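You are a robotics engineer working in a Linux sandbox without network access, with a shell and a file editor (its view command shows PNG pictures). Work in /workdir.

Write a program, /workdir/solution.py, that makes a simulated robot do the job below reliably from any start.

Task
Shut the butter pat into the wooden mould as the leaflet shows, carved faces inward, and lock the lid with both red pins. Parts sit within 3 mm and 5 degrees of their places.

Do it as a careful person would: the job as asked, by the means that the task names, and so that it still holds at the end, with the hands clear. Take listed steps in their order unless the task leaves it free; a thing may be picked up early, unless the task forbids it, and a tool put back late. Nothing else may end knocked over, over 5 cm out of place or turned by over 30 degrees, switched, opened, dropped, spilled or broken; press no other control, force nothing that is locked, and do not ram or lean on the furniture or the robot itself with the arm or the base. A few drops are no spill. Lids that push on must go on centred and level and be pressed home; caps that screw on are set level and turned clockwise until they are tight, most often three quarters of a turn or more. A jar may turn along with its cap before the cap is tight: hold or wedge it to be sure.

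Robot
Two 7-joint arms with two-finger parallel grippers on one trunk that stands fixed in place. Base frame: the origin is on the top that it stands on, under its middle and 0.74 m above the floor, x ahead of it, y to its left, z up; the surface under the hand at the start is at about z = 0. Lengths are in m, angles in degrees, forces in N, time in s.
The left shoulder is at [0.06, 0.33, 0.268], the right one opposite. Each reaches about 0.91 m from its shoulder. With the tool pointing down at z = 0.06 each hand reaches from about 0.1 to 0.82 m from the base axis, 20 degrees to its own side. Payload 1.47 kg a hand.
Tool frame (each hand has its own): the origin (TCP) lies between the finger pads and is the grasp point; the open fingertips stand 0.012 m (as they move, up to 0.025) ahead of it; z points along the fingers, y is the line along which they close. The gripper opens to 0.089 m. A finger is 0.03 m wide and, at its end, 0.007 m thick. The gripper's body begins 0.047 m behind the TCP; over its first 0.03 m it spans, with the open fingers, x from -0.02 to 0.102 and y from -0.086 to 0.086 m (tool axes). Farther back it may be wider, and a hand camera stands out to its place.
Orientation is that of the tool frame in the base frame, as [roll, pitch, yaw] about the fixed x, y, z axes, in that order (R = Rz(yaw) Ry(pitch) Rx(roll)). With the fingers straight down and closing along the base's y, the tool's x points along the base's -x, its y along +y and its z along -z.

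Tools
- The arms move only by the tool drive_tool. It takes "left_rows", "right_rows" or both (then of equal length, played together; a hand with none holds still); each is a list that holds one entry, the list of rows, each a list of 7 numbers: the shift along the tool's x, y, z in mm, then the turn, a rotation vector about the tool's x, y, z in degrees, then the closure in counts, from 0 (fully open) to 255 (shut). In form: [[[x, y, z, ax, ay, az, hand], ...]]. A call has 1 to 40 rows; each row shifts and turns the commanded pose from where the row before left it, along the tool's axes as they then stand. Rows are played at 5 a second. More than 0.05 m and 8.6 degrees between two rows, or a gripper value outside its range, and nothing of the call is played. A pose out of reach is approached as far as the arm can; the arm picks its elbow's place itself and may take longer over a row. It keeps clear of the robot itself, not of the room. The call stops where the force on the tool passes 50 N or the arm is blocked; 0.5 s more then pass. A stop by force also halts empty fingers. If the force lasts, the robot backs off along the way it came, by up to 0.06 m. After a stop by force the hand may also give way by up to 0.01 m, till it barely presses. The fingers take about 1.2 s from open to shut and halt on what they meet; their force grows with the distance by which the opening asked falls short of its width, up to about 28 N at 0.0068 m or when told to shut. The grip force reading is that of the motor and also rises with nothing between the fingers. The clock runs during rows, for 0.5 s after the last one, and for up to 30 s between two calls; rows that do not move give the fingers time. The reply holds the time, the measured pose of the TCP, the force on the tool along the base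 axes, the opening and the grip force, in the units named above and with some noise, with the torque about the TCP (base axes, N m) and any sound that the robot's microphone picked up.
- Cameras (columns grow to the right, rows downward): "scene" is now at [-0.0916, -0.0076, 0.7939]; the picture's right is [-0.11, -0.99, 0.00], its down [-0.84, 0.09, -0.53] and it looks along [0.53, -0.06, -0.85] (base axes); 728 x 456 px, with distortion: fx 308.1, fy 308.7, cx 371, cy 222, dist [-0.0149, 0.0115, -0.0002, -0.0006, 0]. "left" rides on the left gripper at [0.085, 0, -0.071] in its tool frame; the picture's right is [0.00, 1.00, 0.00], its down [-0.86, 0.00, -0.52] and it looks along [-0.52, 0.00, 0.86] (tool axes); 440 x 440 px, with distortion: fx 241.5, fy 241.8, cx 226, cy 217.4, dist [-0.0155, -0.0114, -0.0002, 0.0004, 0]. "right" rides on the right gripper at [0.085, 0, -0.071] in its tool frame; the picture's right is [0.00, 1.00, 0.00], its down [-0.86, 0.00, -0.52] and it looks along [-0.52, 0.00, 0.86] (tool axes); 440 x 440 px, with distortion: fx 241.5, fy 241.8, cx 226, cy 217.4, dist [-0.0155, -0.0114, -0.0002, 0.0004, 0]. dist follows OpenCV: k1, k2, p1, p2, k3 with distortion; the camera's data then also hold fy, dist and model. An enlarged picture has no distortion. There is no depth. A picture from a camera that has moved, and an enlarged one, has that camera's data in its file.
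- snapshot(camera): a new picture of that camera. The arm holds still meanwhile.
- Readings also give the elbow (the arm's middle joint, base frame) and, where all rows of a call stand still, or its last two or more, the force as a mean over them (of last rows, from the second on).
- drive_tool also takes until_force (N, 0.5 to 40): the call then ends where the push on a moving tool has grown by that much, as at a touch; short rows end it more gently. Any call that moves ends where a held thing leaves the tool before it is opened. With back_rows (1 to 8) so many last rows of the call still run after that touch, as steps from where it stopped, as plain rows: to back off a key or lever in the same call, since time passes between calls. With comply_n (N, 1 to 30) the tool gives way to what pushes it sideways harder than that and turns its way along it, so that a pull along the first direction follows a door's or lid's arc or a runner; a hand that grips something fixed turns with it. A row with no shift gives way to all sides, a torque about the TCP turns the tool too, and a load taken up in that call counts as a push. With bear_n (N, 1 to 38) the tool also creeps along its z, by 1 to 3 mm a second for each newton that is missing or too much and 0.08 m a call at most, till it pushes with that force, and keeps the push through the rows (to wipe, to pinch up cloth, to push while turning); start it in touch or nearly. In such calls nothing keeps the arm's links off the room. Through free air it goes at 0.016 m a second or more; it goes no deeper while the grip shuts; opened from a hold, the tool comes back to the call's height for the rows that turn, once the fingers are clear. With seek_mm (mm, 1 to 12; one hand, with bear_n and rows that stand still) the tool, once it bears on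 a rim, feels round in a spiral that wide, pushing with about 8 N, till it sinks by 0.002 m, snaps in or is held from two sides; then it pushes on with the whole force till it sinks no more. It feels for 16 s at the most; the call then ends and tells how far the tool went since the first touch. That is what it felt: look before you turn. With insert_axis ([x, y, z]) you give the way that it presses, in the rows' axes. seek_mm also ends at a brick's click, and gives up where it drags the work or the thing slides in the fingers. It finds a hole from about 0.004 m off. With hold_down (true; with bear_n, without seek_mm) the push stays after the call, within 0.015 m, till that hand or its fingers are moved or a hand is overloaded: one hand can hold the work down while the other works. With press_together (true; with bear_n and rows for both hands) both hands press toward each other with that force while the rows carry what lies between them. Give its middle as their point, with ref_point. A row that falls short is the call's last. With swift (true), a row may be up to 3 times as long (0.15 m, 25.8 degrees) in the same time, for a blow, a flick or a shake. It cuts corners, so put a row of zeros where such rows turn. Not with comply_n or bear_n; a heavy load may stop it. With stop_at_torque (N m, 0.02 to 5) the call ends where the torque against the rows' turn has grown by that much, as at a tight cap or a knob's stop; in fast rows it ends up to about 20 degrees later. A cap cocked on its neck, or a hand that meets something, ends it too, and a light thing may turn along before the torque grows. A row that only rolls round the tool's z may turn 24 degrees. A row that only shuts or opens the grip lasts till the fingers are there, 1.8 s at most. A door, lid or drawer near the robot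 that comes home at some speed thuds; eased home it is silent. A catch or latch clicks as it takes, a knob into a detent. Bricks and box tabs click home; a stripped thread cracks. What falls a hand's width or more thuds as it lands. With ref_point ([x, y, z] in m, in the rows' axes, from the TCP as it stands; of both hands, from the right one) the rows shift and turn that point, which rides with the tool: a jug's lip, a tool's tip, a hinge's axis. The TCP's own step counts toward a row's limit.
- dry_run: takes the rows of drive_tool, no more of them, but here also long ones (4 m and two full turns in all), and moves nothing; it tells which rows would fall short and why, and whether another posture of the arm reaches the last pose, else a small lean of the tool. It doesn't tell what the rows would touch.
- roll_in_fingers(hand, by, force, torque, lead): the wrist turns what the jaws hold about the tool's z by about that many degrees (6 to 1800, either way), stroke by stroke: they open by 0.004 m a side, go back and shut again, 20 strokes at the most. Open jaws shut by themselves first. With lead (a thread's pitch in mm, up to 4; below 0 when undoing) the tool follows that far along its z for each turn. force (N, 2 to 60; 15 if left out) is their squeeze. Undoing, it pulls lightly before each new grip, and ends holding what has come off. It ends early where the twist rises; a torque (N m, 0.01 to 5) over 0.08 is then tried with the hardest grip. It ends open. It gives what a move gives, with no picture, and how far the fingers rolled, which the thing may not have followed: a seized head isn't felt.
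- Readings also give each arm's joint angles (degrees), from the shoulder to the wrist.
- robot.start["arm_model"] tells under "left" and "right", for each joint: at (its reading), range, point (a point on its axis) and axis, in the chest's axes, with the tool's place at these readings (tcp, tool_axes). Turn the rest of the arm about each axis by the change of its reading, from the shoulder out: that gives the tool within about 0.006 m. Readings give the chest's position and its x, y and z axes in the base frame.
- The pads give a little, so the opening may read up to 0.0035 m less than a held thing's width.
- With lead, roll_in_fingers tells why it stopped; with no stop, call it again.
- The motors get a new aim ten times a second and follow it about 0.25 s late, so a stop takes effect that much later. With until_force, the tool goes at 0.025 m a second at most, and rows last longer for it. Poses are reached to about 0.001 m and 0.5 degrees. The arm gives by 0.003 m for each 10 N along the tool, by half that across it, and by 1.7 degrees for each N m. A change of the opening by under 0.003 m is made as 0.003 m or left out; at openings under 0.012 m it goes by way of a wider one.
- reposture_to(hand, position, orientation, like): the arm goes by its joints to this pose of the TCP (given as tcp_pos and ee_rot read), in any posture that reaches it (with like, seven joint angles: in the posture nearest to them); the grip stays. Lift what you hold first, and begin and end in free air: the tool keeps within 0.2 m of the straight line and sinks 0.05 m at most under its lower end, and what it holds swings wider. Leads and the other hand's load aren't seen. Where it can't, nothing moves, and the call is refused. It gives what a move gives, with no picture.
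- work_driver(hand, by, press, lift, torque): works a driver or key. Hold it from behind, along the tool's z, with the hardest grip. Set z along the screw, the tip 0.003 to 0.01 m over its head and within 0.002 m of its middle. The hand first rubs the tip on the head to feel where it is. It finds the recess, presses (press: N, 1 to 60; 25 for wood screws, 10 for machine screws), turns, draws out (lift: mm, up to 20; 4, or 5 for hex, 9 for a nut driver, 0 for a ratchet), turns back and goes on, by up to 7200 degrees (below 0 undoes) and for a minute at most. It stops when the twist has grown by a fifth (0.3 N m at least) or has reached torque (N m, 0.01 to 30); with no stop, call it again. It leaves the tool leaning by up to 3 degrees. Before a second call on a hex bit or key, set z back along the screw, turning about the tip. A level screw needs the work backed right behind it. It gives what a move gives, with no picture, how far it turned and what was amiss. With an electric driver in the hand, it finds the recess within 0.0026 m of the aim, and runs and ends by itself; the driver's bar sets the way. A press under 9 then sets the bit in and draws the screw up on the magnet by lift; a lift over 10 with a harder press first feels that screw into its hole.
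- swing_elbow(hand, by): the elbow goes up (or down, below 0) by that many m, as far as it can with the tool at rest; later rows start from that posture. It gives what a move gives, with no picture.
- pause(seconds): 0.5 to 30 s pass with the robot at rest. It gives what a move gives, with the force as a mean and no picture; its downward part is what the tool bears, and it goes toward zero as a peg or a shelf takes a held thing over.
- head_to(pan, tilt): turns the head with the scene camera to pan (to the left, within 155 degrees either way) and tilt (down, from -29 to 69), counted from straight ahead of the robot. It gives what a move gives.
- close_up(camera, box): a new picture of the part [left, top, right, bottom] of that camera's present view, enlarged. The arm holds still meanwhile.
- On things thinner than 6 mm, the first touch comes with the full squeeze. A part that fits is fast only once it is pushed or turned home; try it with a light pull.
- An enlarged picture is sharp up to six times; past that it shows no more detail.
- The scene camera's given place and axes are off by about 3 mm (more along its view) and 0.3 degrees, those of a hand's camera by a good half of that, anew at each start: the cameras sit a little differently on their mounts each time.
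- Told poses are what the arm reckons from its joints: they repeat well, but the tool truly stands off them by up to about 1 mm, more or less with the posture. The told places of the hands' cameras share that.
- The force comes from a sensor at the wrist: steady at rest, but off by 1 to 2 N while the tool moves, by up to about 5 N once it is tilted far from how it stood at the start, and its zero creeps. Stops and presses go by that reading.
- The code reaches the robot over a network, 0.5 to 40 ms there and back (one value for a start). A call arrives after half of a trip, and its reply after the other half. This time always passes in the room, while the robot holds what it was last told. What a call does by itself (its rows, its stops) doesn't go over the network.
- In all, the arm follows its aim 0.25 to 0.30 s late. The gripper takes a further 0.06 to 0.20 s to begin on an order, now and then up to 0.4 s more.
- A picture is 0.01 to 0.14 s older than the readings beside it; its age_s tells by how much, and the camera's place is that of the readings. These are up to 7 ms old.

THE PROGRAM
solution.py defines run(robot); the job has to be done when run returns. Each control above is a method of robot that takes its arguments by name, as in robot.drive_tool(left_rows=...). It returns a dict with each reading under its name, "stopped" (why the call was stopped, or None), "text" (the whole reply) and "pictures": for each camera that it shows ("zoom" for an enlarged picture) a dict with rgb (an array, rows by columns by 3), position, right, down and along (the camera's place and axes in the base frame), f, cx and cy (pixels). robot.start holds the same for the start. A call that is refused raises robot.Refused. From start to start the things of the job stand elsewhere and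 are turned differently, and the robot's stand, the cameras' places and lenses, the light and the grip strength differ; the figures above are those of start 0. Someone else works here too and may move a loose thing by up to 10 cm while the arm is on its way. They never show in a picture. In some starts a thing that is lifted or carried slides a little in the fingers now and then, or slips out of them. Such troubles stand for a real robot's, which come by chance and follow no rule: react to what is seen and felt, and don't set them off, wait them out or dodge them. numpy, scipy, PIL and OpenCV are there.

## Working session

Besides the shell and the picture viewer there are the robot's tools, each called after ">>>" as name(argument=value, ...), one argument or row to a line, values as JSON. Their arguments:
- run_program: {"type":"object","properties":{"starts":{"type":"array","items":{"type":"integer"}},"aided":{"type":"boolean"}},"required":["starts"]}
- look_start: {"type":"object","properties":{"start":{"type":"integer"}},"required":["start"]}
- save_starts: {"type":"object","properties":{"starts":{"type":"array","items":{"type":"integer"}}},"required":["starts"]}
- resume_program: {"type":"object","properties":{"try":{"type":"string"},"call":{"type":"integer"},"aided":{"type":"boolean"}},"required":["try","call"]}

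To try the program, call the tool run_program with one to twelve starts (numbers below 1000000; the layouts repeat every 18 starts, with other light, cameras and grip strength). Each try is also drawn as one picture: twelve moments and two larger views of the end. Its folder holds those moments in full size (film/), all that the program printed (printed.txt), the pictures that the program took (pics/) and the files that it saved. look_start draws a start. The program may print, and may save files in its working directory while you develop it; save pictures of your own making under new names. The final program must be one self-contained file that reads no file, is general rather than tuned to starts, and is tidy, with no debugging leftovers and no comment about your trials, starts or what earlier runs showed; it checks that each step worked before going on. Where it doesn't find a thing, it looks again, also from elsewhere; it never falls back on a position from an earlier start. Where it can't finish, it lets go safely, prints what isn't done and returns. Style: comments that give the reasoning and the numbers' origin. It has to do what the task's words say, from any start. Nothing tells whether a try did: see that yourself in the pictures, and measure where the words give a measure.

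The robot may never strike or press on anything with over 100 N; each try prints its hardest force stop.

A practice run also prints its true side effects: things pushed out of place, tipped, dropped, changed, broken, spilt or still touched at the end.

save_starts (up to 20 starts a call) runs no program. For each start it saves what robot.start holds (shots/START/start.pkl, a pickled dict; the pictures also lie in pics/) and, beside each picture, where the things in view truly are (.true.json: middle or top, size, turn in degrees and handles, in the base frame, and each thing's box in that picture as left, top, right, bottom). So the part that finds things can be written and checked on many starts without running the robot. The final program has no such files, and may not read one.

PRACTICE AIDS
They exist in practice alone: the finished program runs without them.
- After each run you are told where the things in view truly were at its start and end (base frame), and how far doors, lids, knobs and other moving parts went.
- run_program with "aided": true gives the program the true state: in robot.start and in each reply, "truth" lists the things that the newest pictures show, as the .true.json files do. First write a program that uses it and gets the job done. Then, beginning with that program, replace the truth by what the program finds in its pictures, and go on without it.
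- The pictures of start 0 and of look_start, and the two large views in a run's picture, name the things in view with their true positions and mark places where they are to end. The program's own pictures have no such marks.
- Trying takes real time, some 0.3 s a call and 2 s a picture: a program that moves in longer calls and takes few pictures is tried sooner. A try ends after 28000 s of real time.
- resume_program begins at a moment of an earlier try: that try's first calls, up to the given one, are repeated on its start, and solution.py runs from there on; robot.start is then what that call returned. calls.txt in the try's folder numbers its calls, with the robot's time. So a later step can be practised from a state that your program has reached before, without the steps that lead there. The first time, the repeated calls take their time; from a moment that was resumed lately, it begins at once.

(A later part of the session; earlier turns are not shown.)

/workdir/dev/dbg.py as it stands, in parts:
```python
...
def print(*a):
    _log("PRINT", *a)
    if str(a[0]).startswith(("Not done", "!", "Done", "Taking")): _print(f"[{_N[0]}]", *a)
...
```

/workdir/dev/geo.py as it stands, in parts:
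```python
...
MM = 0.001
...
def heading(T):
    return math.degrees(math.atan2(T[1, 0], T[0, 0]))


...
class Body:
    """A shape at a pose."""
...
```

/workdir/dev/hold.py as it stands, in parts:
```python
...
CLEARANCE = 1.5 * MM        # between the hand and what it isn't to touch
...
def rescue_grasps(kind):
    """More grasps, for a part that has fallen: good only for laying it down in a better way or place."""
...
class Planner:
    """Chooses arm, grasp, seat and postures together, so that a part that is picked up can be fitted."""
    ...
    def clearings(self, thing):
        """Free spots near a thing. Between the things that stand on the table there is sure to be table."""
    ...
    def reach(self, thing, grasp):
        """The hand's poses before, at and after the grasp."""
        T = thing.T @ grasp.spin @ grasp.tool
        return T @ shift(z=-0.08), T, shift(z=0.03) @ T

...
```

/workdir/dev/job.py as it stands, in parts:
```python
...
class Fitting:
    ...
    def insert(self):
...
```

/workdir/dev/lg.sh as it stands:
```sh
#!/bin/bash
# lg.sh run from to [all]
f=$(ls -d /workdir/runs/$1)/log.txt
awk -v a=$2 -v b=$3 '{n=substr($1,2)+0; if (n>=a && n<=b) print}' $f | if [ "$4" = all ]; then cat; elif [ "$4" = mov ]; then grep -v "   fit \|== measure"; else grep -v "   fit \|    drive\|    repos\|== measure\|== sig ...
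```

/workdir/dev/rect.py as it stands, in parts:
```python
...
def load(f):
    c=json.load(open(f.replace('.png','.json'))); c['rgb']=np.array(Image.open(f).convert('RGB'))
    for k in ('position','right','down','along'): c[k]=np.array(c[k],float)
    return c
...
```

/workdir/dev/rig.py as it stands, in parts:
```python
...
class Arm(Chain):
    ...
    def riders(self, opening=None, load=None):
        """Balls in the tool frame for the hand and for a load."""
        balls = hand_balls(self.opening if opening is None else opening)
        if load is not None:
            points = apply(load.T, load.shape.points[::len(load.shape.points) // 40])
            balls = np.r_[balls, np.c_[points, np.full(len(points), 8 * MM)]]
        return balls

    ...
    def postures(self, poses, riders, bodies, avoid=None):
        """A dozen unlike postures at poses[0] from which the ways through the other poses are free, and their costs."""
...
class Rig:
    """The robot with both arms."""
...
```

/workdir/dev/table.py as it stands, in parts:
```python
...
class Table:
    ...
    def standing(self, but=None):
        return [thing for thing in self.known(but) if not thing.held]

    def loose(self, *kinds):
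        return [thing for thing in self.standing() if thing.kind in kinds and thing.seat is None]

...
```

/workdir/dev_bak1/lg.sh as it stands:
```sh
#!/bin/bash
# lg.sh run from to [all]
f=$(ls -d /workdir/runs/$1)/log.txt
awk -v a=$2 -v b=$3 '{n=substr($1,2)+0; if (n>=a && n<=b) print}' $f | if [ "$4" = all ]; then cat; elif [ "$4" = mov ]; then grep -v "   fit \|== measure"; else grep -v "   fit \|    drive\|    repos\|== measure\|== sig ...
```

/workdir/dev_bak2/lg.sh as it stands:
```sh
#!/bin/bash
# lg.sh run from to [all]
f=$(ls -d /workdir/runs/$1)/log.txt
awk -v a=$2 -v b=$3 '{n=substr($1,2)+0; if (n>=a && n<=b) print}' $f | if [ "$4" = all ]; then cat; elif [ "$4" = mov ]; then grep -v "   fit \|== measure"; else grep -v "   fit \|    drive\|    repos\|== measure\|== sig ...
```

```bash
cd /workdir; ls runs | tail -7; dev/lg.sh 022_start94 178 380 | cut -c1-150 | head -90
```

```text
021_start91
022_start92
022_start93
022_start94
022_start95
022_start96
022_start97
[178 232s] DROPPED low side 15 16
[178 232s] TROUBLE in carry dropped the low side
[178 232s] TROUBLE in bring dropped the low side
[178 232s] TROUBLE in run dropped the low side
[178 232s] PRINT Taking stock again, as dropped the low side.
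[178 232s] == recover low side
[178 232s] == clear_hand low side
[179 233s] == withdraw low side
[179 233s] == retrieve  low side
[179 233s] == look_twice   0.15
[189 252s]       found (453.8,-101.8,78.2 y-130.1 t17.6) False
[189 252s] == survey 
[197 287s]       leaflet (821.8,276.6,-0.3 y-5.5 t0.3)  
[197 287s]       base (476.2,-146.1,-2.1 y128.8 t0.2)  
[197 287s]       board (735.7,-21.0,-0.4 y0.0 t0.2)  
[197 287s]       rack (164.6,-28.6,-0.7 y-4.5 t0.6)  
[197 287s]       tall side (445.3,-171.2,7.9 y-51.3 t0.2)  fitted
[197 287s]       tall side (507.5,-120.5,8.0 y128.8 t0.2)  fitted
[197 287s]       low side (453.8,-101.8,78.2 y-130.1 t17.6) unfaced 
[197 287s]       low side (157.0,-118.9,9.2 y175.2 t0.8)  
[197 287s]       lid (715.4,74.8,9.2 y172.4 t0.4)  
[197 287s]       butter (732.9,-202.3,0.0 y0.0 t1.3)  
[197 287s]       pin (820.8,-85.9,26.3 y90.0 t0.2)  
[197 287s]       pin (755.8,-86.0,26.5 y90.0 t0.2)  
[197 287s] == review 
[197 287s] == look_twice   0.13
[205 302s]       review False [  0.    39.38  10.22  -0.6   -0.62 179.88]
[205 302s] == run tall side
[205 302s] == lodged tall side
[205 302s] == survey 
[213 338s]       leaflet (821.8,276.6,-0.3 y-5.5 t0.3)  
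[213 338s]       base (476.7,-146.3,-1.7 y128.9 t0.2)  
[213 338s]       board (735.7,-21.0,-0.4 y0.0 t0.2)  
[213 338s]       rack (164.6,-28.6,-0.7 y-4.5 t0.6)  
[213 338s]       tall side (446.0,-170.9,8.4 y-51.3 t0.4)  fitted
[213 338s]       tall side None  
[213 338s]       low side (453.8,-101.8,78.2 y-130.1 t17.6) unfaced 
[213 338s]       low side (157.0,-118.9,9.2 y175.2 t0.8)  
[213 338s]       lid (715.4,74.8,9.2 y172.4 t0.4)  
[213 338s]       butter (732.9,-202.3,0.0 y0.0 t1.3)  
[213 338s]       pin (820.8,-85.9,26.3 y90.0 t0.2)  
[213 338s]       pin (755.8,-86.0,26.5 y90.0 t0.2)  
[213 338s] == search  tall side
[213 338s] == retrieve  tall side 
[213 338s] == look_twice   0.15
[221 354s]       found (507.2,-121.3,10.0 y129.1 t9.0) True
[221 354s]       leaflet (821.8,276.6,-0.3 y-5.5 t0.3)  
[221 354s]       base (476.4,-146.0,-1.8 y128.9 t0.0)  
[221 354s]       board (735.7,-21.0,-0.4 y0.0 t0.2)  
[221 354s]       rack (164.6,-28.6,-0.7 y-4.5 t0.6)  
[221 354s]       tall side (445.8,-170.7,8.4 y-51.3 t0.6)  fitted
[221 354s]       tall side (507.2,-121.3,10.0 y129.1 t9.0)  
[221 354s]       low side (454.6,-101.1,73.0 y-130.1 t17.3)  
[221 354s]       low side (157.0,-118.9,9.2 y175.2 t0.8)  
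[221 354s]       lid (715.4,74.8,9.2 y172.4 t0.4)  
[221 354s]       butter (732.9,-202.3,0.0 y0.0 t1.3)  
[221 354s]       pin (820.8,-85.9,26.3 y90.0 t0.2)  
[221 354s]       pin (755.8,-86.0,26.5 y90.0 t0.2)  
[221 354s] == approach tall side
[221 354s] == choose tall side
[225 369s] == hover tall side
[233 374s] == pick tall side
[237 379s]     pause r 0 (514.7,-116.5,76.6 y129.0 t9.1) F[ 0.2 -0.2 -0.3] o10.1 g28.4  
[238 381s] == bring tall side
[238 381s] == carry tall side 
[238 381s] == withdraw tall side
[245 397s] == insert tall side
[247 397s]   slid [ 0.57  0.71  0.17 -0.15 -0.75 -0.03] off seat [ -0.07  -0.21 130.81  -0.11  -0.66  -0.14] m0.88
[248 398s] == pass_gate tall side 0.008
[253 404s]   slid [ 0.12 -0.58 -0.1  -0.18  0.15  0.08] off seat [ 0.27  0.23 17.   -0.39  0.04 -0.24] m0.93
[261 411s]     pause r 0 (507.2,-122.3,76.9 y129.1 t0.7) F[-0.4  0.6 -0.3] o10.1 g27.4  
[265 411s]   slid [-0.25  0.13 -0.    0.12  0.19  0.02] off seat [ 0.07 -0.22  0.63  0.27  0.14  0.24] m0.91
[266 412s] == finish tall side
[266 412s] == withdraw tall side
[272 417s]   off seat [ 0.05 -0.09  0.32 -0.23  0.34  0.25] m0.94
[272 417s] == run low side
[272 417s] == lodged low side
[272 417s] == approach low side
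[272 417s] == choose low side
[272 417s] == check_on  
[277 429s] == hover low side
[278 429s] == withdraw low side
[278 429s] == retrieve  low side
[278 429s] == look_twice   0.15
[286 443s]       found (278.7,-98.8,14.8 y-64.3 t89.9) False
[286 443s] == choose low side
[286 443s] == read_faces  low side
[291 450s] TROUBLE in read_faces the carved face of a low side can't be told
[291 450s] TROUBLE in choose the carved face of a low side can't be told
[291 450s] TROUBLE in approach the carved face of a low side can't be told
```

```bash
cd /workdir; grep "PRINT\|found\|DROPPED" runs/022_start95/log.txt | cut -c1-150 | head -60; echo; grep "PRINT\|found\|DROPPED" runs/022_start97/log.txt | cut -c1-150 | head -24
```

```text
[33 53s] DROPPED tall side 7 19
[33 53s] PRINT Taking stock again, as dropped the tall side.
[38 60s]       found (386.1,352.8,21.5 y106.2 t89.3) True
[112 152s] PRINT Taking stock again, as the tall side has to be laid down in a better way.
[129 190s]       found (461.9,219.8,0.3 y-179.8 t0.3) True
[211 291s] DROPPED low side 11 20
[211 291s] PRINT Taking stock again, as dropped the low side.
[219 308s]       found (236.0,270.3,21.6 y149.0 t89.8) True
[313 425s] PRINT Taking stock again, as the low side has to be laid down in a better way.
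[331 465s]       found (375.4,225.9,5.4 y149.4 t89.9) True
[421 589s]       found (375.8,227.1,5.7 y149.4 t89.9) True
[434 618s] PRINT Taking stock again, as the low side has to be laid down in a better way.
[452 655s]       found (376.2,226.0,5.8 y149.6 t89.9) True
[480 704s] PRINT Taking stock again, as the low side has to be laid down in a better way.
[498 742s]       found (374.0,226.0,5.7 y150.1 t89.9) True
[526 790s] PRINT Taking stock again, as the low side has to be laid down in a better way.
[544 828s]       found (373.9,224.7,5.8 y150.1 t89.9) True
[572 876s] PRINT Taking stock again, as the low side has to be laid down in a better way.
[590 915s]       found (394.3,225.8,5.7 y150.0 t89.8) True
[623 976s]       found (394.1,225.6,5.7 y150.0 t89.8) True
[639 1009s] PRINT Taking stock again, as the low side has to be laid down in a better way.
[657 1049s]       found (396.0,225.4,5.7 y149.5 t89.1) True
[689 1108s]       found (393.8,224.7,5.3 y149.7 t89.8) True
[704 1139s] PRINT Taking stock again, as the low side has to be laid down in a better way.
[722 1178s]       found (395.8,225.0,5.5 y149.8 t88.6) True
[750 1226s] PRINT Taking stock again, as the low side has to be laid down in a better way.
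[755 1236s] PRINT Taking stock again, as the low side has slipped out.
[766 1257s]       found (397.0,234.7,5.4 y151.9 t90.0) True
[795 1305s] PRINT Taking stock again, as the low side has to be laid down in a better way.
[799 1314s] PRINT Taking stock again, as the low side has slipped out.
[808 1330s]       found (409.7,251.1,3.9 y149.9 t89.5) True
[837 1380s] PRINT Taking stock again, as the low side has to be laid down in a better way.
[852 1418s]       found (417.0,230.6,5.9 y149.4 t89.5) True
[879 1463s] PRINT Taking stock again, as the low side has to be laid down in a better way.
[894 1502s]       found (416.2,229.2,5.5 y149.6 t89.7) True
[923 1558s]       found (416.4,229.4,5.8 y149.6 t89.6) True
[936 1587s] PRINT Taking stock again, as the low side has to be laid down in a better way.
[940 1595s] PRINT Taking stock again, as the low side has slipped out.
[958 1626s]       found (416.9,231.1,5.8 y151.8 t89.6) True
[986 1677s] PRINT Taking stock again, as the low side has to be laid down in a better way.
[1013 1730s]       found (415.8,228.8,6.1 y150.0 t89.5) True
[1045 1786s]       found (415.7,225.7,5.4 y150.0 t89.7) True
[1060 1832s] PRINT Taking stock again, as the low side has to be laid down in a better way.
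[1079 1874s]       found (414.2,228.4,5.9 y149.7 t89.5) True
[1108 1921s] PRINT Taking stock again, as the low side has to be laid down in a better way.
[1122 1952s]       found (417.0,227.0,7.1 y149.8 t88.2) True
[1150 2001s] PRINT Taking stock again, as the low side has to be laid down in a better way.
[1164 2032s]       found (417.5,227.1,7.7 y149.9 t87.9) True
[1196 2123s] PRINT Taking stock again, as the low side has to be laid down in a better way.
[1215 2167s]       found (414.8,228.8,6.0 y150.0 t89.3) True
[1244 2218s] PRINT Taking stock again, as the low side has to be laid down in a better way.
[1258 2251s] PRINT Not done: low side, butter, lid, pin, pin.

[47 64s] DROPPED tall side 10 21
[47 64s] PRINT Taking stock again, as dropped the tall side.
[55 78s]       found (388.0,265.1,13.1 y45.9 t86.4) True
[127 172s] PRINT Taking stock again, as the tall side has to be laid down in a better way.
[144 213s]       found (561.6,240.4,0.4 y-30.2 t1.7) True
[231 356s] DROPPED low side 8 16
[231 356s] PRINT Taking stock again, as dropped the low side.
[241 376s]       found (293.4,260.8,13.0 y92.3 t89.7) True
[333 487s] PRINT Taking stock again, as the low side has to be laid down in a better way.
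[350 531s]       found (563.4,241.5,0.6 y-179.6 t0.6) True
[520 773s] DROPPED lid 13 20
[520 773s] PRINT Taking stock again, as dropped the lid.
[529 788s]       found (335.0,-48.8,7.0 y-9.0 t10.1) True
[609 892s] DROPPED pin 11 22
[609 892s] PRINT Taking stock again, as dropped the pin.
[620 911s]       found (361.6,30.8,5.5 y-21.0 t0.3) True
[695 1007s] PRINT Taking stock again, as no hand can take the pin.
[706 1030s]       found (363.6,32.1,5.4 y-21.0 t0.1) True
[722 1061s] PRINT Taking stock again, as no hand can take the pin.
[729 1076s]       found (363.7,31.6,5.4 y-21.1 t0.4) True
[745 1105s] PRINT Taking stock again, as no hand can take the pin.
[752 1120s]       found (363.8,31.8,5.4 y-21.1 t0.3) True
[768 1149s] PRINT Taking stock again, as no hand can take the pin.
[775 1164s]       found (363.8,31.7,5.5 y-21.0 t0.3) True
```

```bash
cd /workdir; dev/lg.sh 022_start94 286 380 | grep -v "^\[[0-9]* [0-9]*s\]       \(leaflet\|board\|rack\|lid\|butter\|pin\|base\|tall\)" | cut -c1-150 | head -60; echo ------; dev/lg.sh 022_start95 225 480 | grep -v "^\[[0-9]* [0-9]*s\]       \(leaflet\|board\|rack\|lid\|butter\|pin\|base\|tall\)" | cut -c1-150 | tail -75
```

```text
[286 443s]       found (278.7,-98.8,14.8 y-64.3 t89.9) False
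[286 443s] == choose low side
[286 443s] == read_faces  low side
[291 450s] TROUBLE in read_faces the carved face of a low side can't be told
[291 450s] TROUBLE in choose the carved face of a low side can't be told
[291 450s] TROUBLE in approach the carved face of a low side can't be told
[291 450s] TROUBLE in run the carved face of a low side can't be told
[291 450s] PRINT Taking stock again, as the carved face of a low side can't be told.
[291 450s] == recover low side
[291 450s] == clear_hand low side
[291 450s] == withdraw low side
[291 450s] == retrieve  low side
[291 450s] == look_twice   0.15
[299 466s]       found (278.3,-100.7,13.2 y-64.2 t89.9) False
[299 466s] == survey 
[309 475s]       low side (278.3,-100.7,13.2 y-64.2 t89.9) unfaced 
[309 475s]       low side (156.0,-118.8,8.7 y175.0 t0.6)  
[309 475s] == review 
[309 475s] == look_twice   0.13
[317 491s]       review False [  0.24 -40.74  10.32  -0.69   0.12   0.4 ]
[317 491s] == run tall side
[317 491s] == lodged tall side
[317 491s] == approach tall side
[317 491s] == choose tall side
[320 500s] == hover tall side
[328 504s] == pick tall side
[332 510s]     pause r 0 (188.9,-849.8,370.6 y-75.4 t4.2) F[ 0.   0.3 -0.4] o72.8 g0.1  
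[333 512s] == bring tall side
[333 512s] == carry tall side 
[340 527s] == insert tall side
[342 527s]   slid [ 0.54  0.71 -0.34 -0.18  0.87  0.17] off seat [ -0.49  -0.37 130.49  -0.33   0.9   -0.05] m0.80
[343 528s] == pass_gate tall side 0.008
[348 533s]   slid [-0.43 -0.26 -0.48 -0.1  -0.47  0.08] off seat [-2.28 -0.52 17.37 -0.05  0.31  0.05] m0.93
[359 539s]   slid [-0.43  0.38  0.35  0.04  0.31 -0.07] off seat [ 0.    0.33  0.11 -0.03  0.12  0.05] m0.93
[360 540s] == finish tall side
[360 540s] == withdraw tall side
[366 545s]   off seat [ 0.41  0.33 -0.07 -0.19 -0.02  0.02] m0.93
[366 545s] == run low side
[366 545s] == lodged low side
[366 545s] == read_faces  low side
[378 566s] TROUBLE in read_faces the carved face of a low side can't be told
[378 566s] TROUBLE in lodged the carved face of a low side can't be told
[378 566s] TROUBLE in run the carved face of a low side can't be told
[378 566s] PRINT Taking stock again, as the carved face of a low side can't be told.
[378 566s] == recover low side
[378 566s] == clear_hand low side
[378 566s] == survey 
------
[319 441s]     pause r 0 (379.2,232.3,20.5 y60.3 t0.1) F[ 0.2 -0.2  0.4] o68.8 g27.1  
[321 444s] == withdraw low side
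[323 450s] == retrieve  low side
[323 450s] == look_twice   0.15
[331 465s]       found (375.4,225.9,5.4 y149.4 t89.9) True
[331 465s] == survey 
[339 472s]       low side (375.4,225.9,5.4 y149.4 t89.9)  
[339 472s]       low side (357.3,403.9,7.7 y103.3 t0.1)  
[339 472s] == review 
[339 472s] == look_twice   0.13
[345 484s]       review True [ -0.59 -39.48   9.99   0.06  -0.01  -0.06] [  -0.59   40.78    9.53    0.13    0.69 -179.94]
[345 484s] == run low side
[345 484s] == lodged low side
[345 484s] == approach low side
[345 484s] == choose low side
[347 490s] == hover low side
[355 494s] == pick low side
[359 500s]     pause r 0 (187.9,-850.1,369.3 y-75.4 t4.0) F[ 0.3 -0.5 -0.1] o72.8 g0.1  
[360 501s] == bring low side
[360 501s] == carry low side 
[364 512s] == insert low side
[366 512s]   slid [-0.32 -0.76  0.25  0.32  0.49 -0.07] off seat [ -0.7    0.19 123.37   0.07   0.45   0.03] m0.89
[367 513s] == pass_gate low side 0.06
[372 516s]   slid [ 0.56 -0.01  2.63  0.3  -0.38 -0.01] off seat [ 1.35  0.52 71.83  0.21 -0.23  0.15] m0.77
[378 522s] == pass_gate low side 0.029
[383 523s]   slid [-0.52 -0.27 -0.75 -0.28  0.8   0.27] off seat [ 0.82 -0.42 37.75 -0.49  0.7   0.26] m0.83
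[391 533s]     pause r 0 (364.2,-50.7,189.4 y133.4 t76.2) F[ 1.4 -2.  -1.4] o72.8 g0.0  
[395 533s]   slid [ 0.78  0.26 -0.44 -0.07  0.02 -0.07] off seat [ 0.41 -0.53  1.84 -0.23  0.24 -0.17] m0.79
[396 536s] == finish low side
[396 536s] == withdraw low side
[402 540s]   off seat [-0.47 -0.09  0.13 -0.08 -0.03 -0.36] m0.94
[402 540s] == run low side
[402 540s] == lodged low side
[402 540s] == approach low side
[402 540s] == choose low side
[402 540s] == check_on  
[407 567s] == hover low side
[414 572s] == withdraw low side
[416 578s] == retrieve  low side
[416 578s] == look_twice   0.15
[421 589s]       found (375.8,227.1,5.7 y149.4 t89.9) True
[421 589s] == choose low side
[421 589s] == check_on  
[422 607s] == hover low side
[430 611s] == pick low side
[434 618s] TROUBLE in run the low side has to be laid down in a better way
[434 618s] PRINT Taking stock again, as the low side has to be laid down in a better way.
[434 618s] == recover low side
[434 618s] == clear_hand low side
[434 618s] == withdraw low side
[436 623s] == lay_down low side
[436 623s] == carry low side 
[440 633s]     pause r 0 (188.3,-850.7,370.1 y-75.5 t4.3) F[ 0.7 -0.3  0.3] o72.8 g0.0  
[442 636s] == withdraw low side
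[444 642s] == retrieve  low side
[444 642s] == look_twice   0.15
[452 655s]       found (376.2,226.0,5.8 y149.6 t89.9) True
[452 655s] == survey 
[461 663s]       low side (376.2,226.0,5.8 y149.6 t89.9)  
[461 663s]       low side (209.7,103.9,17.9 y22.8 t0.4)  fitted
[461 663s] == review 
[461 663s] == look_twice   0.13
[467 673s]       review True [  -0.59   40.78    9.53    0.13    0.69 -179.94] [-40.1    0.54  17.98   0.    -0.16 -90.5 ]
[467 673s] == run low side
[467 673s] == lodged low side
[467 673s] == approach low side
[467 673s] == choose low side
[467 673s] == check_on  
[468 693s] == hover low side
[476 697s] == pick low side
[480 704s] TROUBLE in run the low side has to be laid down in a better way
[480 704s] PRINT Taking stock again, as the low side has to be laid down in a better way.
[480 704s] == recover low side
[480 704s] == clear_hand low side
[480 704s] == withdraw low side
```

View /workdir/runs/022_start95/film.png

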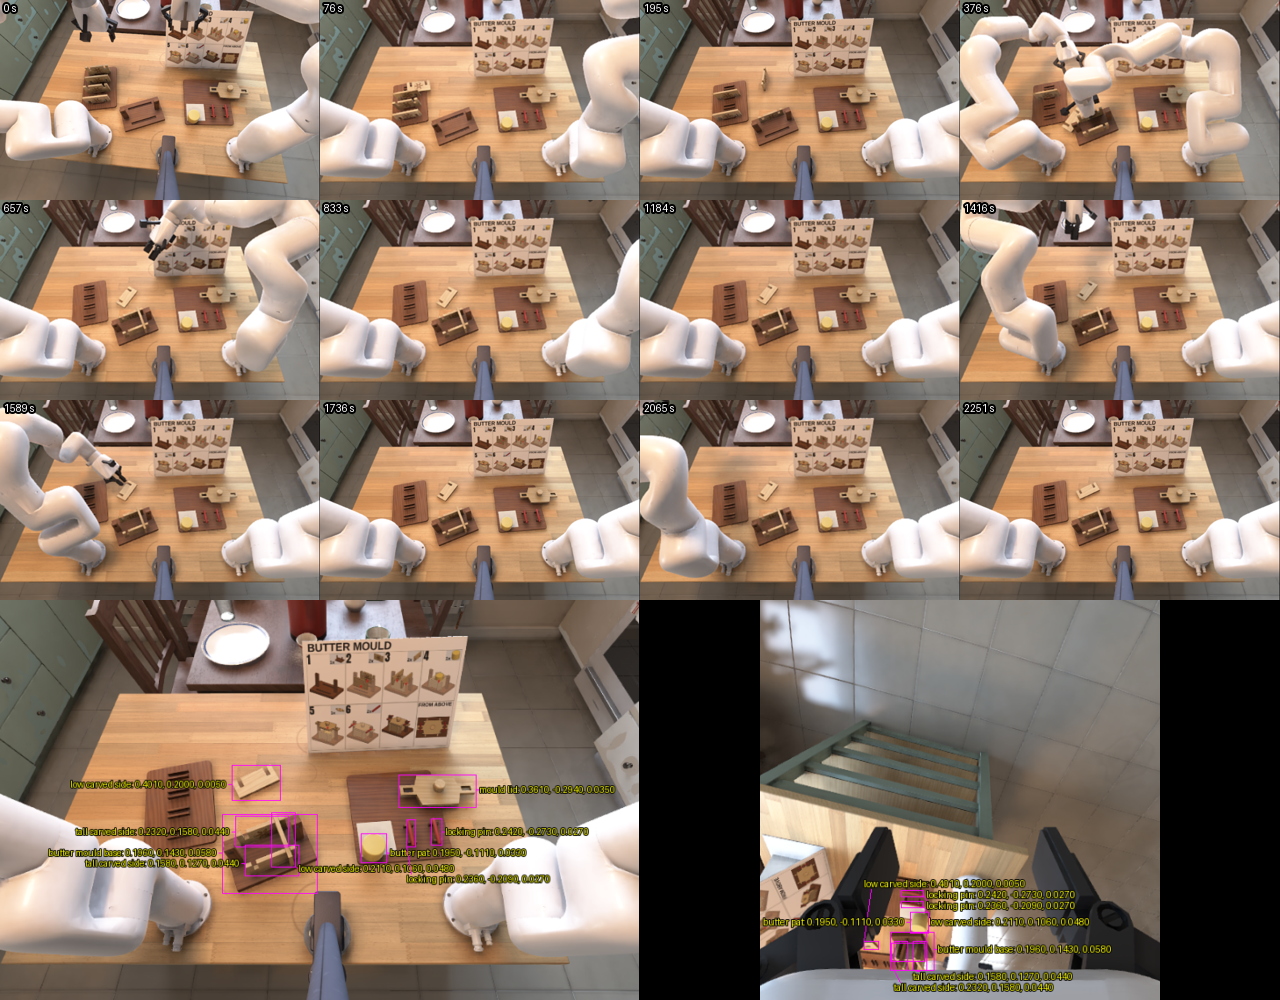

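```bash
cd /workdir; cat dev/p2.py; echo -----; cat dev/p3.py; echo -----; cat dev/rs.py; echo ----; cat dev/q2.py; echo ----; cat dev/f3.py
```

```text
from data import *; from hold import *
class Fake:
    def __init__(s,n): s.start=pickle.load(open(f'/workdir/shots/{n}/start.pkl','rb'))
def setup(s):
    rig=Rig(Fake(s));tb=Table()
    for k,T in truth(s):
        t=next(t for t in tb.things if t.kind==k and t.T is None);t.T=T@turn(Z,180) if k in SIDES else T;t.faced=True
    for a in rig.arms: a.q=PARKED;a.T=a.tool(PARKED);a.opening=.03
    pts=np.concatenate([t.corners for t in tb.known()]+[[a.shoulder for a in rig.arms]])[:,:2]
    rig.area=pts.min(0)-.05,pts.max(0)+.05
    return rig,tb
def plan_all(rig,tb):
    P=Planner(rig,tb);line=''
    for k in ['tall side']*2+['low side']*2+['butter','lid','pin','pin']:
        t0=time.time()
        plan=P.fetch([t for t in tb.things if t.kind==k and t.seat is None],grasps(k),P.ways_in);t1=time.time()
        if plan:
            th,arm,g,q=plan
            poses=P.reach(th,g);q,c=arm.flow(q[None],poses,arm.riders(.03),tb.standing(th));arm.q=q[0];arm.T=poses[-1];arm.opening=HANDLING[k].width*MM
            arm.load=Body(th.shape,inv(g.tool));th.held=True
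            d=P.delivery(arm,th,g,arm.T,q,np.zeros(1),P.ways_in);way=P.way_in(th,d.goal,g.tool)
            arm.q=arm.flow(q,[arm.T]+d.route,arm.riders(),tb.standing())[0][0] if isinstance(d.route,list) else d.route;arm.T=arm.tool(arm.q);arm.other.q=PARKED
            t2=time.time();w=P.watchpoint(arm,th,way,g.tool);ws='NOWATCH'
            if w: ws='' if w[0].route(w[1],tb.standing()) else 'NOROUTE'
            spots=P.clearings(th);dn=P.delivery(arm,th,g,arm.T,arm.q[None],np.zeros(1),functools.partial(P.ways_down,spots=spots))
            line+=f' {k[:3]}:{arm.name[0]} g{g.cost:.1f} d{d.cost:.0f}{"" if isinstance(d.route,list) else "J"} s{P.shortfall(k,d.goal,g.tool)*1e3:.0f} {ws} {t1-t0:.0f}s {len(spots)}{"" if dn else "NODOWN"}|'
            th.seat=d.goal;th.T=tb.base.T@d.goal;th.held=False;arm.load=None;arm.opening=.03
        else:
            line+=f' {k[:3]}:FAIL|';th=next(t for t in tb.things if t.kind==k and t.seat is None);th.seat=P.free_seats(k)[0];th.T=tb.base.T@th.seat
    return line
if __name__=='__main__':
  for s in map(int,sys.argv[1:]): print(s,plan_all(*setup(s)),flush=True)
-----
from p2 import *
ORD=['tall side']*2+['low side']*2+['butter','lid','pin','pin']
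def case(s,step,att,rng,onbase=False):
    rig,tb=setup(s);P=Planner(rig,tb)
    for k in ORD[:step]:
        th=next(t for t in tb.things if t.kind==k and t.seat is None);th.seat=P.free_seats(k)[0];th.T=tb.base.T@th.seat
    k=ORD[step];th=next(t for t in tb.things if t.kind==k and t.seat is None)
    for _ in range(3000):
        u=rng.random();p=th.middle*u+tb.base.middle*(1-u)+rng.normal(0,.04,3) if not onbase else tb.base.middle+rng.normal(0,.02,3)
        rest=turn(Z,rng.random()*360)@att@shift(*-th.shape.middle);rest[2,3]-=apply(rest,th.shape.corners)[:,2].min()
        T=shift(p[0],p[1],.018*onbase)@rest;pts=apply(T,th.shape.points)
        if all(o.shape.distance(apply(inv(o.T),pts+.002*Z)).min()>.0005 for o in tb.standing(th)): break
    else: return 'nospot'
    th.T=levelled(th,T);th.fallen=True;t0=time.time()
    near=min(o.shape.distance(apply(inv(o.T),pts)).min() for o in tb.standing(th))
    plan=P.fetch([th],grasps(k),P.ways_in)
    if plan: return f'direct({time.time()-t0:.0f}s)'
    spots=P.clearings(th);ways=functools.partial(P.ways_down,spots=spots)
    plan=P.fetch([th],rescue_grasps(k),ways)
    if not plan: return f'NONE(gap{near*1e3:.0f} sp{len(spots)} {time.time()-t0:.0f}s)'
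    th,arm,g,q=plan;poses=P.reach(th,g);q,c=arm.flow(q[None],poses,arm.riders(.03),tb.standing(th))
    d=P.delivery(arm,th,g,poses[-1],q,np.zeros(1),ways)
    return f'rescue(w{g.width:.0f} up{d.goal[2,2]:.0f} d{d.cost:.0f}{"" if isinstance(d.route,list) else "J"} {time.time()-t0:.0f}s)'
rng=np.random.default_rng(int(sys.argv[1]))
CASES=dict(tallflat=(0,turn(X,90),False),tallflatbase=(0,turn(X,90),True),lowflat=(2,turn(X,-90),False),tallup=(1,np.eye(4),False),butterside=(4,turn(Y,90),False),butterup=(4,np.eye(4),False),lidup=(5,np.eye(4),False),pin=(6,np.eye(4),False))
print({k:len(rescue_grasps(k)) for k in PARTS})
for name in sys.argv[2:]:
    step,att,ob=CASES[name];print(name,*[f'{s}:{case(s,step,att,rng,ob)}' for s in (0,1,2,3,7,11,13,17)],flush=True)
-----
# rs.py run call statename experiment : builds a solution.py that goes on from a logged state
import sys,pickle,zlib,base64,glob,subprocess,numpy as np
run,n,name,exp=sys.argv[1:5]
log=pickle.load(open(glob.glob(f'/workdir/runs/{run}')[0]+'/log.pkl','rb'))
st=log['states'][int(n),name] if name!='-' else [v for k,v in log['states'].items() if k[0]<=int(n)][-1]
start=dict(log['start']);start.pop('truth',None)
start['pictures']={k:{**v,'rgb':np.zeros_like(v['rgb'])} for k,v in start['pictures'].items()}
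blob=base64.b64encode(zlib.compress(pickle.dumps((st,start)))).decode()
subprocess.run(['/workdir/dev/b.sh','dbg'])
s=open('/workdir/solution.py').read()
s+=f'''
import zlib, base64
_BLOB = "{blob}"
def _run(robot):
    st, start = pickle.loads(zlib.decompress(base64.b64decode(_BLOB)))
    class Proxy:
        def __getattr__(self, k): return getattr(robot, k)
    p = Proxy(); p.start = start; _N[0] = {n}
    rig, table = Rig(p), Table(); rig.area = st["area"]
    for t, d in zip(table.things, st["things"]): vars(t).update(d)
    held = [t for t in table.things if t.held]
    for a, d in zip(rig.arms, st["arms"]):
        vars(a).update(d)
        if a.load is not None: a.load = Body(held[0].shape, a.load)
    scout = Scout(rig, table, Planner(rig, table)); f = None
    if st["fitting"]:
        d = st["fitting"]; f = Fitting(scout, d["kind"]); f.home = d.get("home"); f.seat, f.grasp = d["seat"], d.get("grasp") and Grasp(*d["grasp"])
        f.thing = None if d["thing"] is None else table.things[d["thing"]]
        f.arm, f.watcher = (next((a for a in rig.arms if a.name == d[k]), None) for k in ("arm", "watcher"))
    _FIT[0] = f
    rig.call("pause", seconds=0.5); _N[0] = {n}
    experiment(rig, table, scout, f)
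def truth(name):
    t = _TRUTH[max(_TRUTH)]; t = t["things"] if isinstance(t, dict) else t
    return [x for x in t if name in x["name"]]
'''+open(f'/workdir/dev/{exp}.py').read()
open('/workdir/solution.py','w').write(s)
----
import sys; sys.path.insert(0,'/workdir/dev')
from ev import *
# best event of a kind at a call
name,n,kind=sys.argv[1].split(':');R=Run(name);n=int(n)
es=[e for e in R.ev if e['n']==n and e['state']['things'][e['i']]['kind'].startswith(kind)]
k=int(np.argmax([e['match']*(.3+e['seen']) for e in es]))
e,tb,th,views=R.event(n,kind,k);print(e['match'],e['seen'],P(e['T']))
mont([draw(v,[Body(th.shape,e['T'])],tb.known(th),1.8) for v in views],'/workdir/pics/a.png',2,1)
----
from f1 import *; from table import *
for s in map(int,sys.argv[1:]):
    v=scene(s);t0=time.time();tb=Table();tb.survey(v,*TABLE);tr=truth(s);line=''
    for t in tb.things:
        if t.T is None: line+=f' {t.kind[:4]}:NONE';continue
        c=[T for k,T in tr if k==t.kind]
        if not c: line+=f' {t.kind[:4]}:?';continue
        T=min(c,key=lambda T:np.linalg.norm((T-t.T)[:2,3]));p=KINDS[t.kind][0];d=np.linalg.norm((T-t.T)[:2,3])*1000;a=abs((heading(T)-heading(t.T)+p/2)%p-p/2)
        line+=f' {t.kind[:4]}:{d:.0f}/{a:.0f}'+('!!' if d>12 or a>5 else '')+('' if t.kind not in SIDES else '?' if not t.faced else '-' if apart(T,t.T)[1]>90 else '+')
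    print(s,round(time.time()-t0),line,flush=True)
```

```bash
cd /workdir; cat dev/ev.py; cat dev/data.py; cat > dev/p5.py <<'E'
# p5.py run call statename : rig/table from a logged state
import sys,glob,pickle,time; sys.path.insert(0,'/workdir/dev')
from job import *
np.set_printoptions(precision=2,suppress=True,linewidth=200)
def state(run,n,name):
    log=pickle.load(open(glob.glob(f'/workdir/runs/{run}')[0]+'/log.pkl','rb'))
    st=log['states'][int(n),name]
    class R: start=log['start']
    rig,table=Rig(R),Table(); rig.area=st['area']
    for t,d in zip(table.things,st['things']): vars(t).update(d)
    held=[t for t in table.things if t.held]
    for a,d in zip(rig.arms,st['arms']):
        vars(a).update(d)
        if a.load is not None: a.load=Body(held[0].shape,a.load)
    return rig,table,Planner(rig,table),st
def p(T): return f"({T[0,3]*1e3:.0f},{T[1,3]*1e3:.0f},{T[2,3]*1e3:.0f} y{heading(T):.0f} z{T[:3,2]})"
E
cat > /tmp/a.py <<'E'
import sys; sys.path.insert(0,'/workdir/dev')
from p5 import *
rig,tb,P,st=state('022_start95',421,'choose')
th=tb.loose('low side')[0]
for t in tb.standing(): print(t.kind,p(t.T))
spots=P.clearings(th);print(spots)
ways=functools.partial(P.ways_down,spots=spots)
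for g in rescue_grasps('low side'):
    poses=P.reach(th,g)
    if poses[1][2,2]>=-0.3: continue
    room=P.room(th,g)
    if room<CLEARANCE: continue
    w=list(ways(th,g,poses[-1]));up=[x for x in w if x[0]<10]
    n=[len(a.postures(poses,a.riders(g.open*MM),tb.standing(th))[0]) for a in rig.arms]
    print(g.cost,g.width,'tool z',poses[1][:3,2],'x',poses[1][:3,0],f'room{room*1e3:.1f}','up',len(up),'flat',len(w)-len(up),n, 'upz',(g.tool)[:3,2])
E
python3 /tmp/a.py
```

```text
import sys,glob,pickle,json,time; sys.path.insert(0,'/workdir/dev')
from job import *
from mont import mont
from shapes import draw
from PIL import Image
np.set_printoptions(precision=2,suppress=True,linewidth=170)
class Run:
    def __init__(s,name):
        s.dir=glob.glob(f'/workdir/runs/{name}')[0];s.log=pickle.load(open(s.dir+'/log.pkl','rb'));s.ev=s.log['events']
        ns=[int(l.split()[0]) for l in open(s.dir+'/calls.txt') if l.split()[-1] in('snapshot','close_up')]
        fs=[f for f in sorted(glob.glob(s.dir+'/pics/*.png'),key=lambda f:int(f.split('/')[-1].split('_')[0])) if '/000_' not in f];s.files=dict(zip(ns[::-1],fs[::-1]))
    def pic(s,n,cam='*'):
        f=s.files[n];d=json.load(open(f[:-3]+'json'));d['rgb']=np.array(Image.open(f).convert('RGB'));return d
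    def view(s,nv,state):
        n,name=nv;a=state['arms'][name=='right']
        return View(s.pic(n),a['correction'],[Body(hand_shape(round(a['opening']/MM)),a['T']) for a in state['arms']])
    def table(s,state):
        tb=Table()
        for t,d in zip(tb.things,sorted(state['things'],key=lambda d:list(KINDS).index(d['kind']))): vars(t).update(d)
        return tb
    def event(s,n,kind,k=-1):
        e=[e for e in s.ev if e['n']==n and e['state']['things'][e['i']]['kind'].startswith(kind)][k]
        tb=s.table(e['state']);vs=[s.view(v,e['state']) for v in e['views']]
        for v,T in zip(vs,e['viewT']): v.T=T
        return e,tb,tb.things[e['i']] if e['i']>3 else next(t for t in tb.things if t.kind==e['state']['things'][e['i']]['kind']),vs
    def restore(s,n=None,name=None):
        st=s.log['last'] if n is None else s.log['states'][n,name] if name else [v for k,v in s.log['states'].items() if k[0]==n][-1]
        class Fake: start=s.log['start']
        rig=Rig(Fake);tb=s.table(st);rig.area=st['area'];held=[t for t in tb.things if t.held]
        for a,d in zip(rig.arms,st['arms']):
            vars(a).update(d)
            if a.load is not None: a.load=Body(held[0].shape,a.load)
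        sc=Scout(rig,tb,Planner(rig,tb));f=None
        if st['fitting']:
            d=st['fitting'];f=Fitting(sc,d['kind']);f.seat,f.grasp=d['seat'],d.get('grasp') and Grasp(*d['grasp']);f.thing=None if d['thing'] is None else tb.things[d['thing']]
            f.arm,f.watcher=(next((a for a in rig.arms if a.name==d[k]),None) for k in('arm','watcher'))
        return rig,tb,sc,f
    def overview(s,n):
        """n: the last close_up call"""
        ch=[Chain(k,s.log['start']) for k in('left','right')]
        return mosaic(View(s.pic(n-4)),[View(s.pic(k)) for k in range(n-3,n+1)]).cover(np.concatenate([c.balls(PARKED,hand_balls(.03)) for c in ch]+[NECK[:5]]))
def P(T): return "None" if T is None else f"({T[0,3]*1e3:.1f},{T[1,3]*1e3:.1f},{T[2,3]*1e3:.1f} y{heading(T):.1f} t{math.degrees(math.acos(min(1,abs(T[2,2])))):.1f})"
if __name__=='__main__':
    ims=[]
    for spec in sys.argv[1:]:
        name,n,kind=spec.split(':');e,tb,th,views=Run(name).event(int(n),kind)
        ims+=[draw(v,[Body(th.shape,e['T'])],tb.known(th),1.5) for v in views]
    mont(ims,'/workdir/pics/a.png',min(3,len(ims)),1 if len(ims)<3 else .8)
import sys,glob,pickle,time; sys.path.insert(0,'/workdir/dev')
import numpy as np
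from mont import mont
np.set_printoptions(precision=2,suppress=True,linewidth=170)
def survey(s): return pickle.load(open(glob.glob(f'/workdir/runs/00[67]_start{s}/log.pkl')[0],'rb'))
from parts import *
KIND={'butter mould base':'base','tall carved side':'tall side','low carved side':'low side','butter pat':'butter','mould lid':'lid','locking pin':'pin','slotted rack':'rack','butter board':'board','butter mould leaflet':'leaflet'}
import json
def truth(s):
    """[(kind,T)] of layout s%18, merged from all sources"""
    th=list(survey(36+s%18)[1])
    for c in ('scene','left','right'): th+=json.load(open(f'/workdir/shots/{s%18}/pics/000_{c}.true.json'))['things']
    out=[]
    for t in th:
        k=KIND.get(t['name'])
        if not k: continue
        c=np.array(t['centre']);T=shift(*c)@turn(Z,t['yaw']+(90 if k=='pin' else 0))@shift(*-SHAPES[k].middle)
        if k=='leaflet': T[2,3]=0
        if not any(k==k2 and np.linalg.norm(T2[:3,3]-T[:3,3])<.02 for k2,T2 in out): out.append((k,T))
    if not any(k=='board' for k,_ in out):
        p=sorted([T for k,T in out if k=='pin'],key=lambda T:(inv(T@turn(Z,-90))[0,3]),reverse=True)[0]
        out.append(('board',p@turn(Z,-90)@shift(-.02,.065,-.027)))
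    return out
leaflet (610,-154,-0 y-87 z[-0.  0.  1.])
base (195,144,-1 y113 z[ 0. -0.  1.])
board (300,-186,0 y-85 z[0. 0. 1.])
rack (327,396,-2 y-77 z[ 0. -0.  1.])
tall side (232,159,9 y113 z[ 0. -0.  1.])
tall side (158,127,8 y-67 z[ 0.01 -0.    1.  ])
low side (376,227,6 y149 z[-0.51 -0.86 -0.  ])
low side (211,107,17 y23 z[-0. -0.  1.])
lid (362,-297,11 y92 z[-0.  0.  1.])
butter (196,-114,9 y-0 z[0.01 0.   1.  ])
pin (243,-276,28 y5 z[0. 0. 1.])
pin (237,-212,28 y5 z[0. 0. 1.])
[array([0.36, 0.2 , 0.  ]), array([0.44, 0.18, 0.  ]), array([0.52, 0.2 , 0.  ]), array([0.38, 0.12, 0.  ])]
0 68.8 tool z [ 0.29  0.5  -0.82] x [-0.42 -0.7  -0.58] room4.4 up 0 flat 24 [12, 12] upz [ 0.    0.82 -0.57]
0 68.8 tool z [ 0.29  0.5  -0.82] x [-0.42 -0.7  -0.58] room4.3 up 0 flat 23 [12, 10] upz [ 0.    0.82 -0.57]
0 68.8 tool z [ 0.13  0.23 -0.97] x [-0.49 -0.83 -0.26] room4.4 up 0 flat 28 [12, 11] upz [ 0.    0.97 -0.26]
0 68.8 tool z [ 0.13  0.23 -0.97] x [-0.49 -0.83 -0.26] room4.4 up 0 flat 28 [12, 11] upz [ 0.    0.97 -0.26]
0 68.8 tool z [ 0.13  0.23 -0.97] x [-0.49 -0.83 -0.26] room4.3 up 0 flat 28 [12, 12] upz [ 0.    0.97 -0.26]
0 68.8 tool z [-0.01  0.01 -1.  ] x [-0.51 -0.86 -0.  ] room4.4 up 0 flat 28 [12, 10] upz [ 0.  1. -0.]
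0 68.8 tool z [-0.01  0.01 -1.  ] x [-0.51 -0.86 -0.  ] room4.4 up 0 flat 28 [12, 10] upz [ 0.  1. -0.]
0 68.8 tool z [-0.01  0.01 -1.  ] x [-0.51 -0.86 -0.  ] room4.3 up 0 flat 28 [12, 10] upz [ 0.  1. -0.]
0 68.8 tool z [-0.3  -0.49 -0.82] x [-0.41 -0.71  0.57] room4.4 up 0 flat 28 [12, 0] upz [0.   0.82 0.57]
0 68.8 tool z [-0.3  -0.49 -0.82] x [-0.41 -0.71  0.57] room4.3 up 0 flat 28 [12, 0] upz [0.   0.82 0.57]
0 68.8 tool z [-0.42 -0.7  -0.58] x [-0.29 -0.5   0.82] room4.4 up 0 flat 24 [12, 0] upz [0.   0.57 0.82]
0 68.8 tool z [-0.42 -0.7  -0.58] x [-0.29 -0.5   0.82] room4.3 up 0 flat 26 [12, 0] upz [0.   0.57 0.82]
0 68.8 tool z [-0.42 -0.7  -0.58] x [-0.29 -0.5   0.82] room4.3 up 0 flat 27 [12, 0] upz [0.   0.57 0.82]
0 68.8 tool z [ 0.41  0.71 -0.57] x [0.3  0.49 0.82] room4.4 up 0 flat 25 [0, 0] upz [ 0.    0.57 -0.82]
0 68.8 tool z [ 0.29  0.5  -0.82] x [0.42 0.7  0.58] room4.4 up 0 flat 28 [12, 12] upz [ 0.    0.82 -0.57]
0 68.8 tool z [ 0.29  0.5  -0.82] x [0.42 0.7  0.58] room4.3 up 0 flat 28 [12, 12] upz [ 0.    0.82 -0.57]
0 68.8 tool z [ 0.13  0.23 -0.97] x [0.49 0.83 0.26] room4.4 up 0 flat 28 [12, 12] upz [ 0.    0.97 -0.26]
0 68.8 tool z [ 0.13  0.23 -0.97] x [0.49 0.83 0.26] room4.4 up 0 flat 28 [12, 11] upz [ 0.    0.97 -0.26]
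0 68.8 tool z [ 0.13  0.23 -0.97] x [0.49 0.83 0.26] room4.3 up 0 flat 28 [12, 11] upz [ 0.    0.97 -0.26]
0 68.8 tool z [-0.01  0.01 -1.  ] x [0.51 0.86 0.  ] room4.4 up 0 flat 28 [12, 12] upz [ 0.  1. -0.]
0 68.8 tool z [-0.01  0.01 -1.  ] x [0.51 0.86 0.  ] room4.4 up 0 flat 28 [12, 12] upz [ 0.  1. -0.]
0 68.8 tool z [-0.01  0.01 -1.  ] x [0.51 0.86 0.  ] room4.3 up 0 flat 28 [12, 12] upz [ 0.  1. -0.]
0 68.8 tool z [-0.3  -0.49 -0.82] x [ 0.41  0.71 -0.57] room4.4 up 0 flat 26 [12, 0] upz [0.   0.82 0.57]
0 68.8 tool z [-0.3  -0.49 -0.82] x [ 0.41  0.71 -0.57] room4.3 up 0 flat 27 [12, 0] upz [0.   0.82 0.57]
1 60.0 tool z [-0.01  0.01 -1.  ] x [-0.86  0.51  0.01] room3.4 up 0 flat 28 [12, 12] upz [ 0.  1. -0.]
1 60.0 tool z [-0.01  0.01 -1.  ] x [-0.86  0.51  0.01] room3.6 up 0 flat 28 [12, 11] upz [ 0.  1. -0.]
1 60.0 tool z [-0.01  0.01 -1.  ] x [-0.86  0.51  0.01] room3.3 up 0 flat 28 [12, 12] upz [ 0.  1. -0.]
1 60.0 tool z [ 0.36 -0.21 -0.91] x [-0.78  0.46 -0.42] room3.4 up 0 flat 25 [0, 11] upz [-0.42  0.91 -0.  ]
1 60.0 tool z [ 0.36 -0.21 -0.91] x [-0.78  0.46 -0.42] room3.5 up 0 flat 25 [0, 10] upz [-0.42  0.91 -0.  ]
1 60.0 tool z [ 0.36 -0.21 -0.91] x [-0.78  0.46 -0.42] room3.3 up 0 flat 25 [2, 11] upz [-0.42  0.91 -0.  ]
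1 60.0 tool z [-0.37  0.22 -0.9 ] x [-0.78  0.46  0.43] room3.2 up 0 flat 28 [12, 11] upz [ 0.42  0.91 -0.  ]
1 60.0 tool z [-0.37  0.22 -0.9 ] x [-0.78  0.46  0.43] room3.3 up 0 flat 28 [12, 11] upz [ 0.42  0.91 -0.  ]
1 60.0 tool z [-0.37  0.22 -0.9 ] x [-0.78  0.46  0.43] room3.0 up 0 flat 28 [12, 12] upz [ 0.42  0.91 -0.  ]
1 60.0 tool z [-0.01  0.01 -1.  ] x [ 0.86 -0.51 -0.01] room3.4 up 0 flat 28 [12, 12] upz [ 0.  1. -0.]
1 60.0 tool z [-0.01  0.01 -1.  ] x [ 0.86 -0.51 -0.01] room3.3 up 0 flat 28 [12, 12] upz [ 0.  1. -0.]
1 60.0 tool z [-0.01  0.01 -1.  ] x [ 0.86 -0.51 -0.01] room3.6 up 0 flat 28 [12, 11] upz [ 0.  1. -0.]
1 60.0 tool z [-0.37  0.22 -0.9 ] x [ 0.78 -0.46 -0.43] room3.2 up 0 flat 28 [12, 11] upz [ 0.42  0.91 -0.  ]
1 60.0 tool z [-0.37  0.22 -0.9 ] x [ 0.78 -0.46 -0.43] room3.0 up 0 flat 27 [12, 12] upz [ 0.42  0.91 -0.  ]
1 60.0 tool z [-0.37  0.22 -0.9 ] x [ 0.78 -0.46 -0.43] room3.3 up 0 flat 28 [12, 11] upz [ 0.42  0.91 -0.  ]
1 60.0 tool z [ 0.36 -0.21 -0.91] x [ 0.78 -0.46  0.42] room3.4 up 0 flat 28 [0, 11] upz [-0.42  0.91 -0.  ]
1 60.0 tool z [ 0.36 -0.21 -0.91] x [ 0.78 -0.46  0.42] room3.3 up 0 flat 28 [2, 11] upz [-0.42  0.91 -0.  ]
1 60.0 tool z [ 0.36 -0.21 -0.91] x [ 0.78 -0.46  0.42] room3.5 up 0 flat 28 [0, 10] upz [-0.42  0.91 -0.  ]
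```

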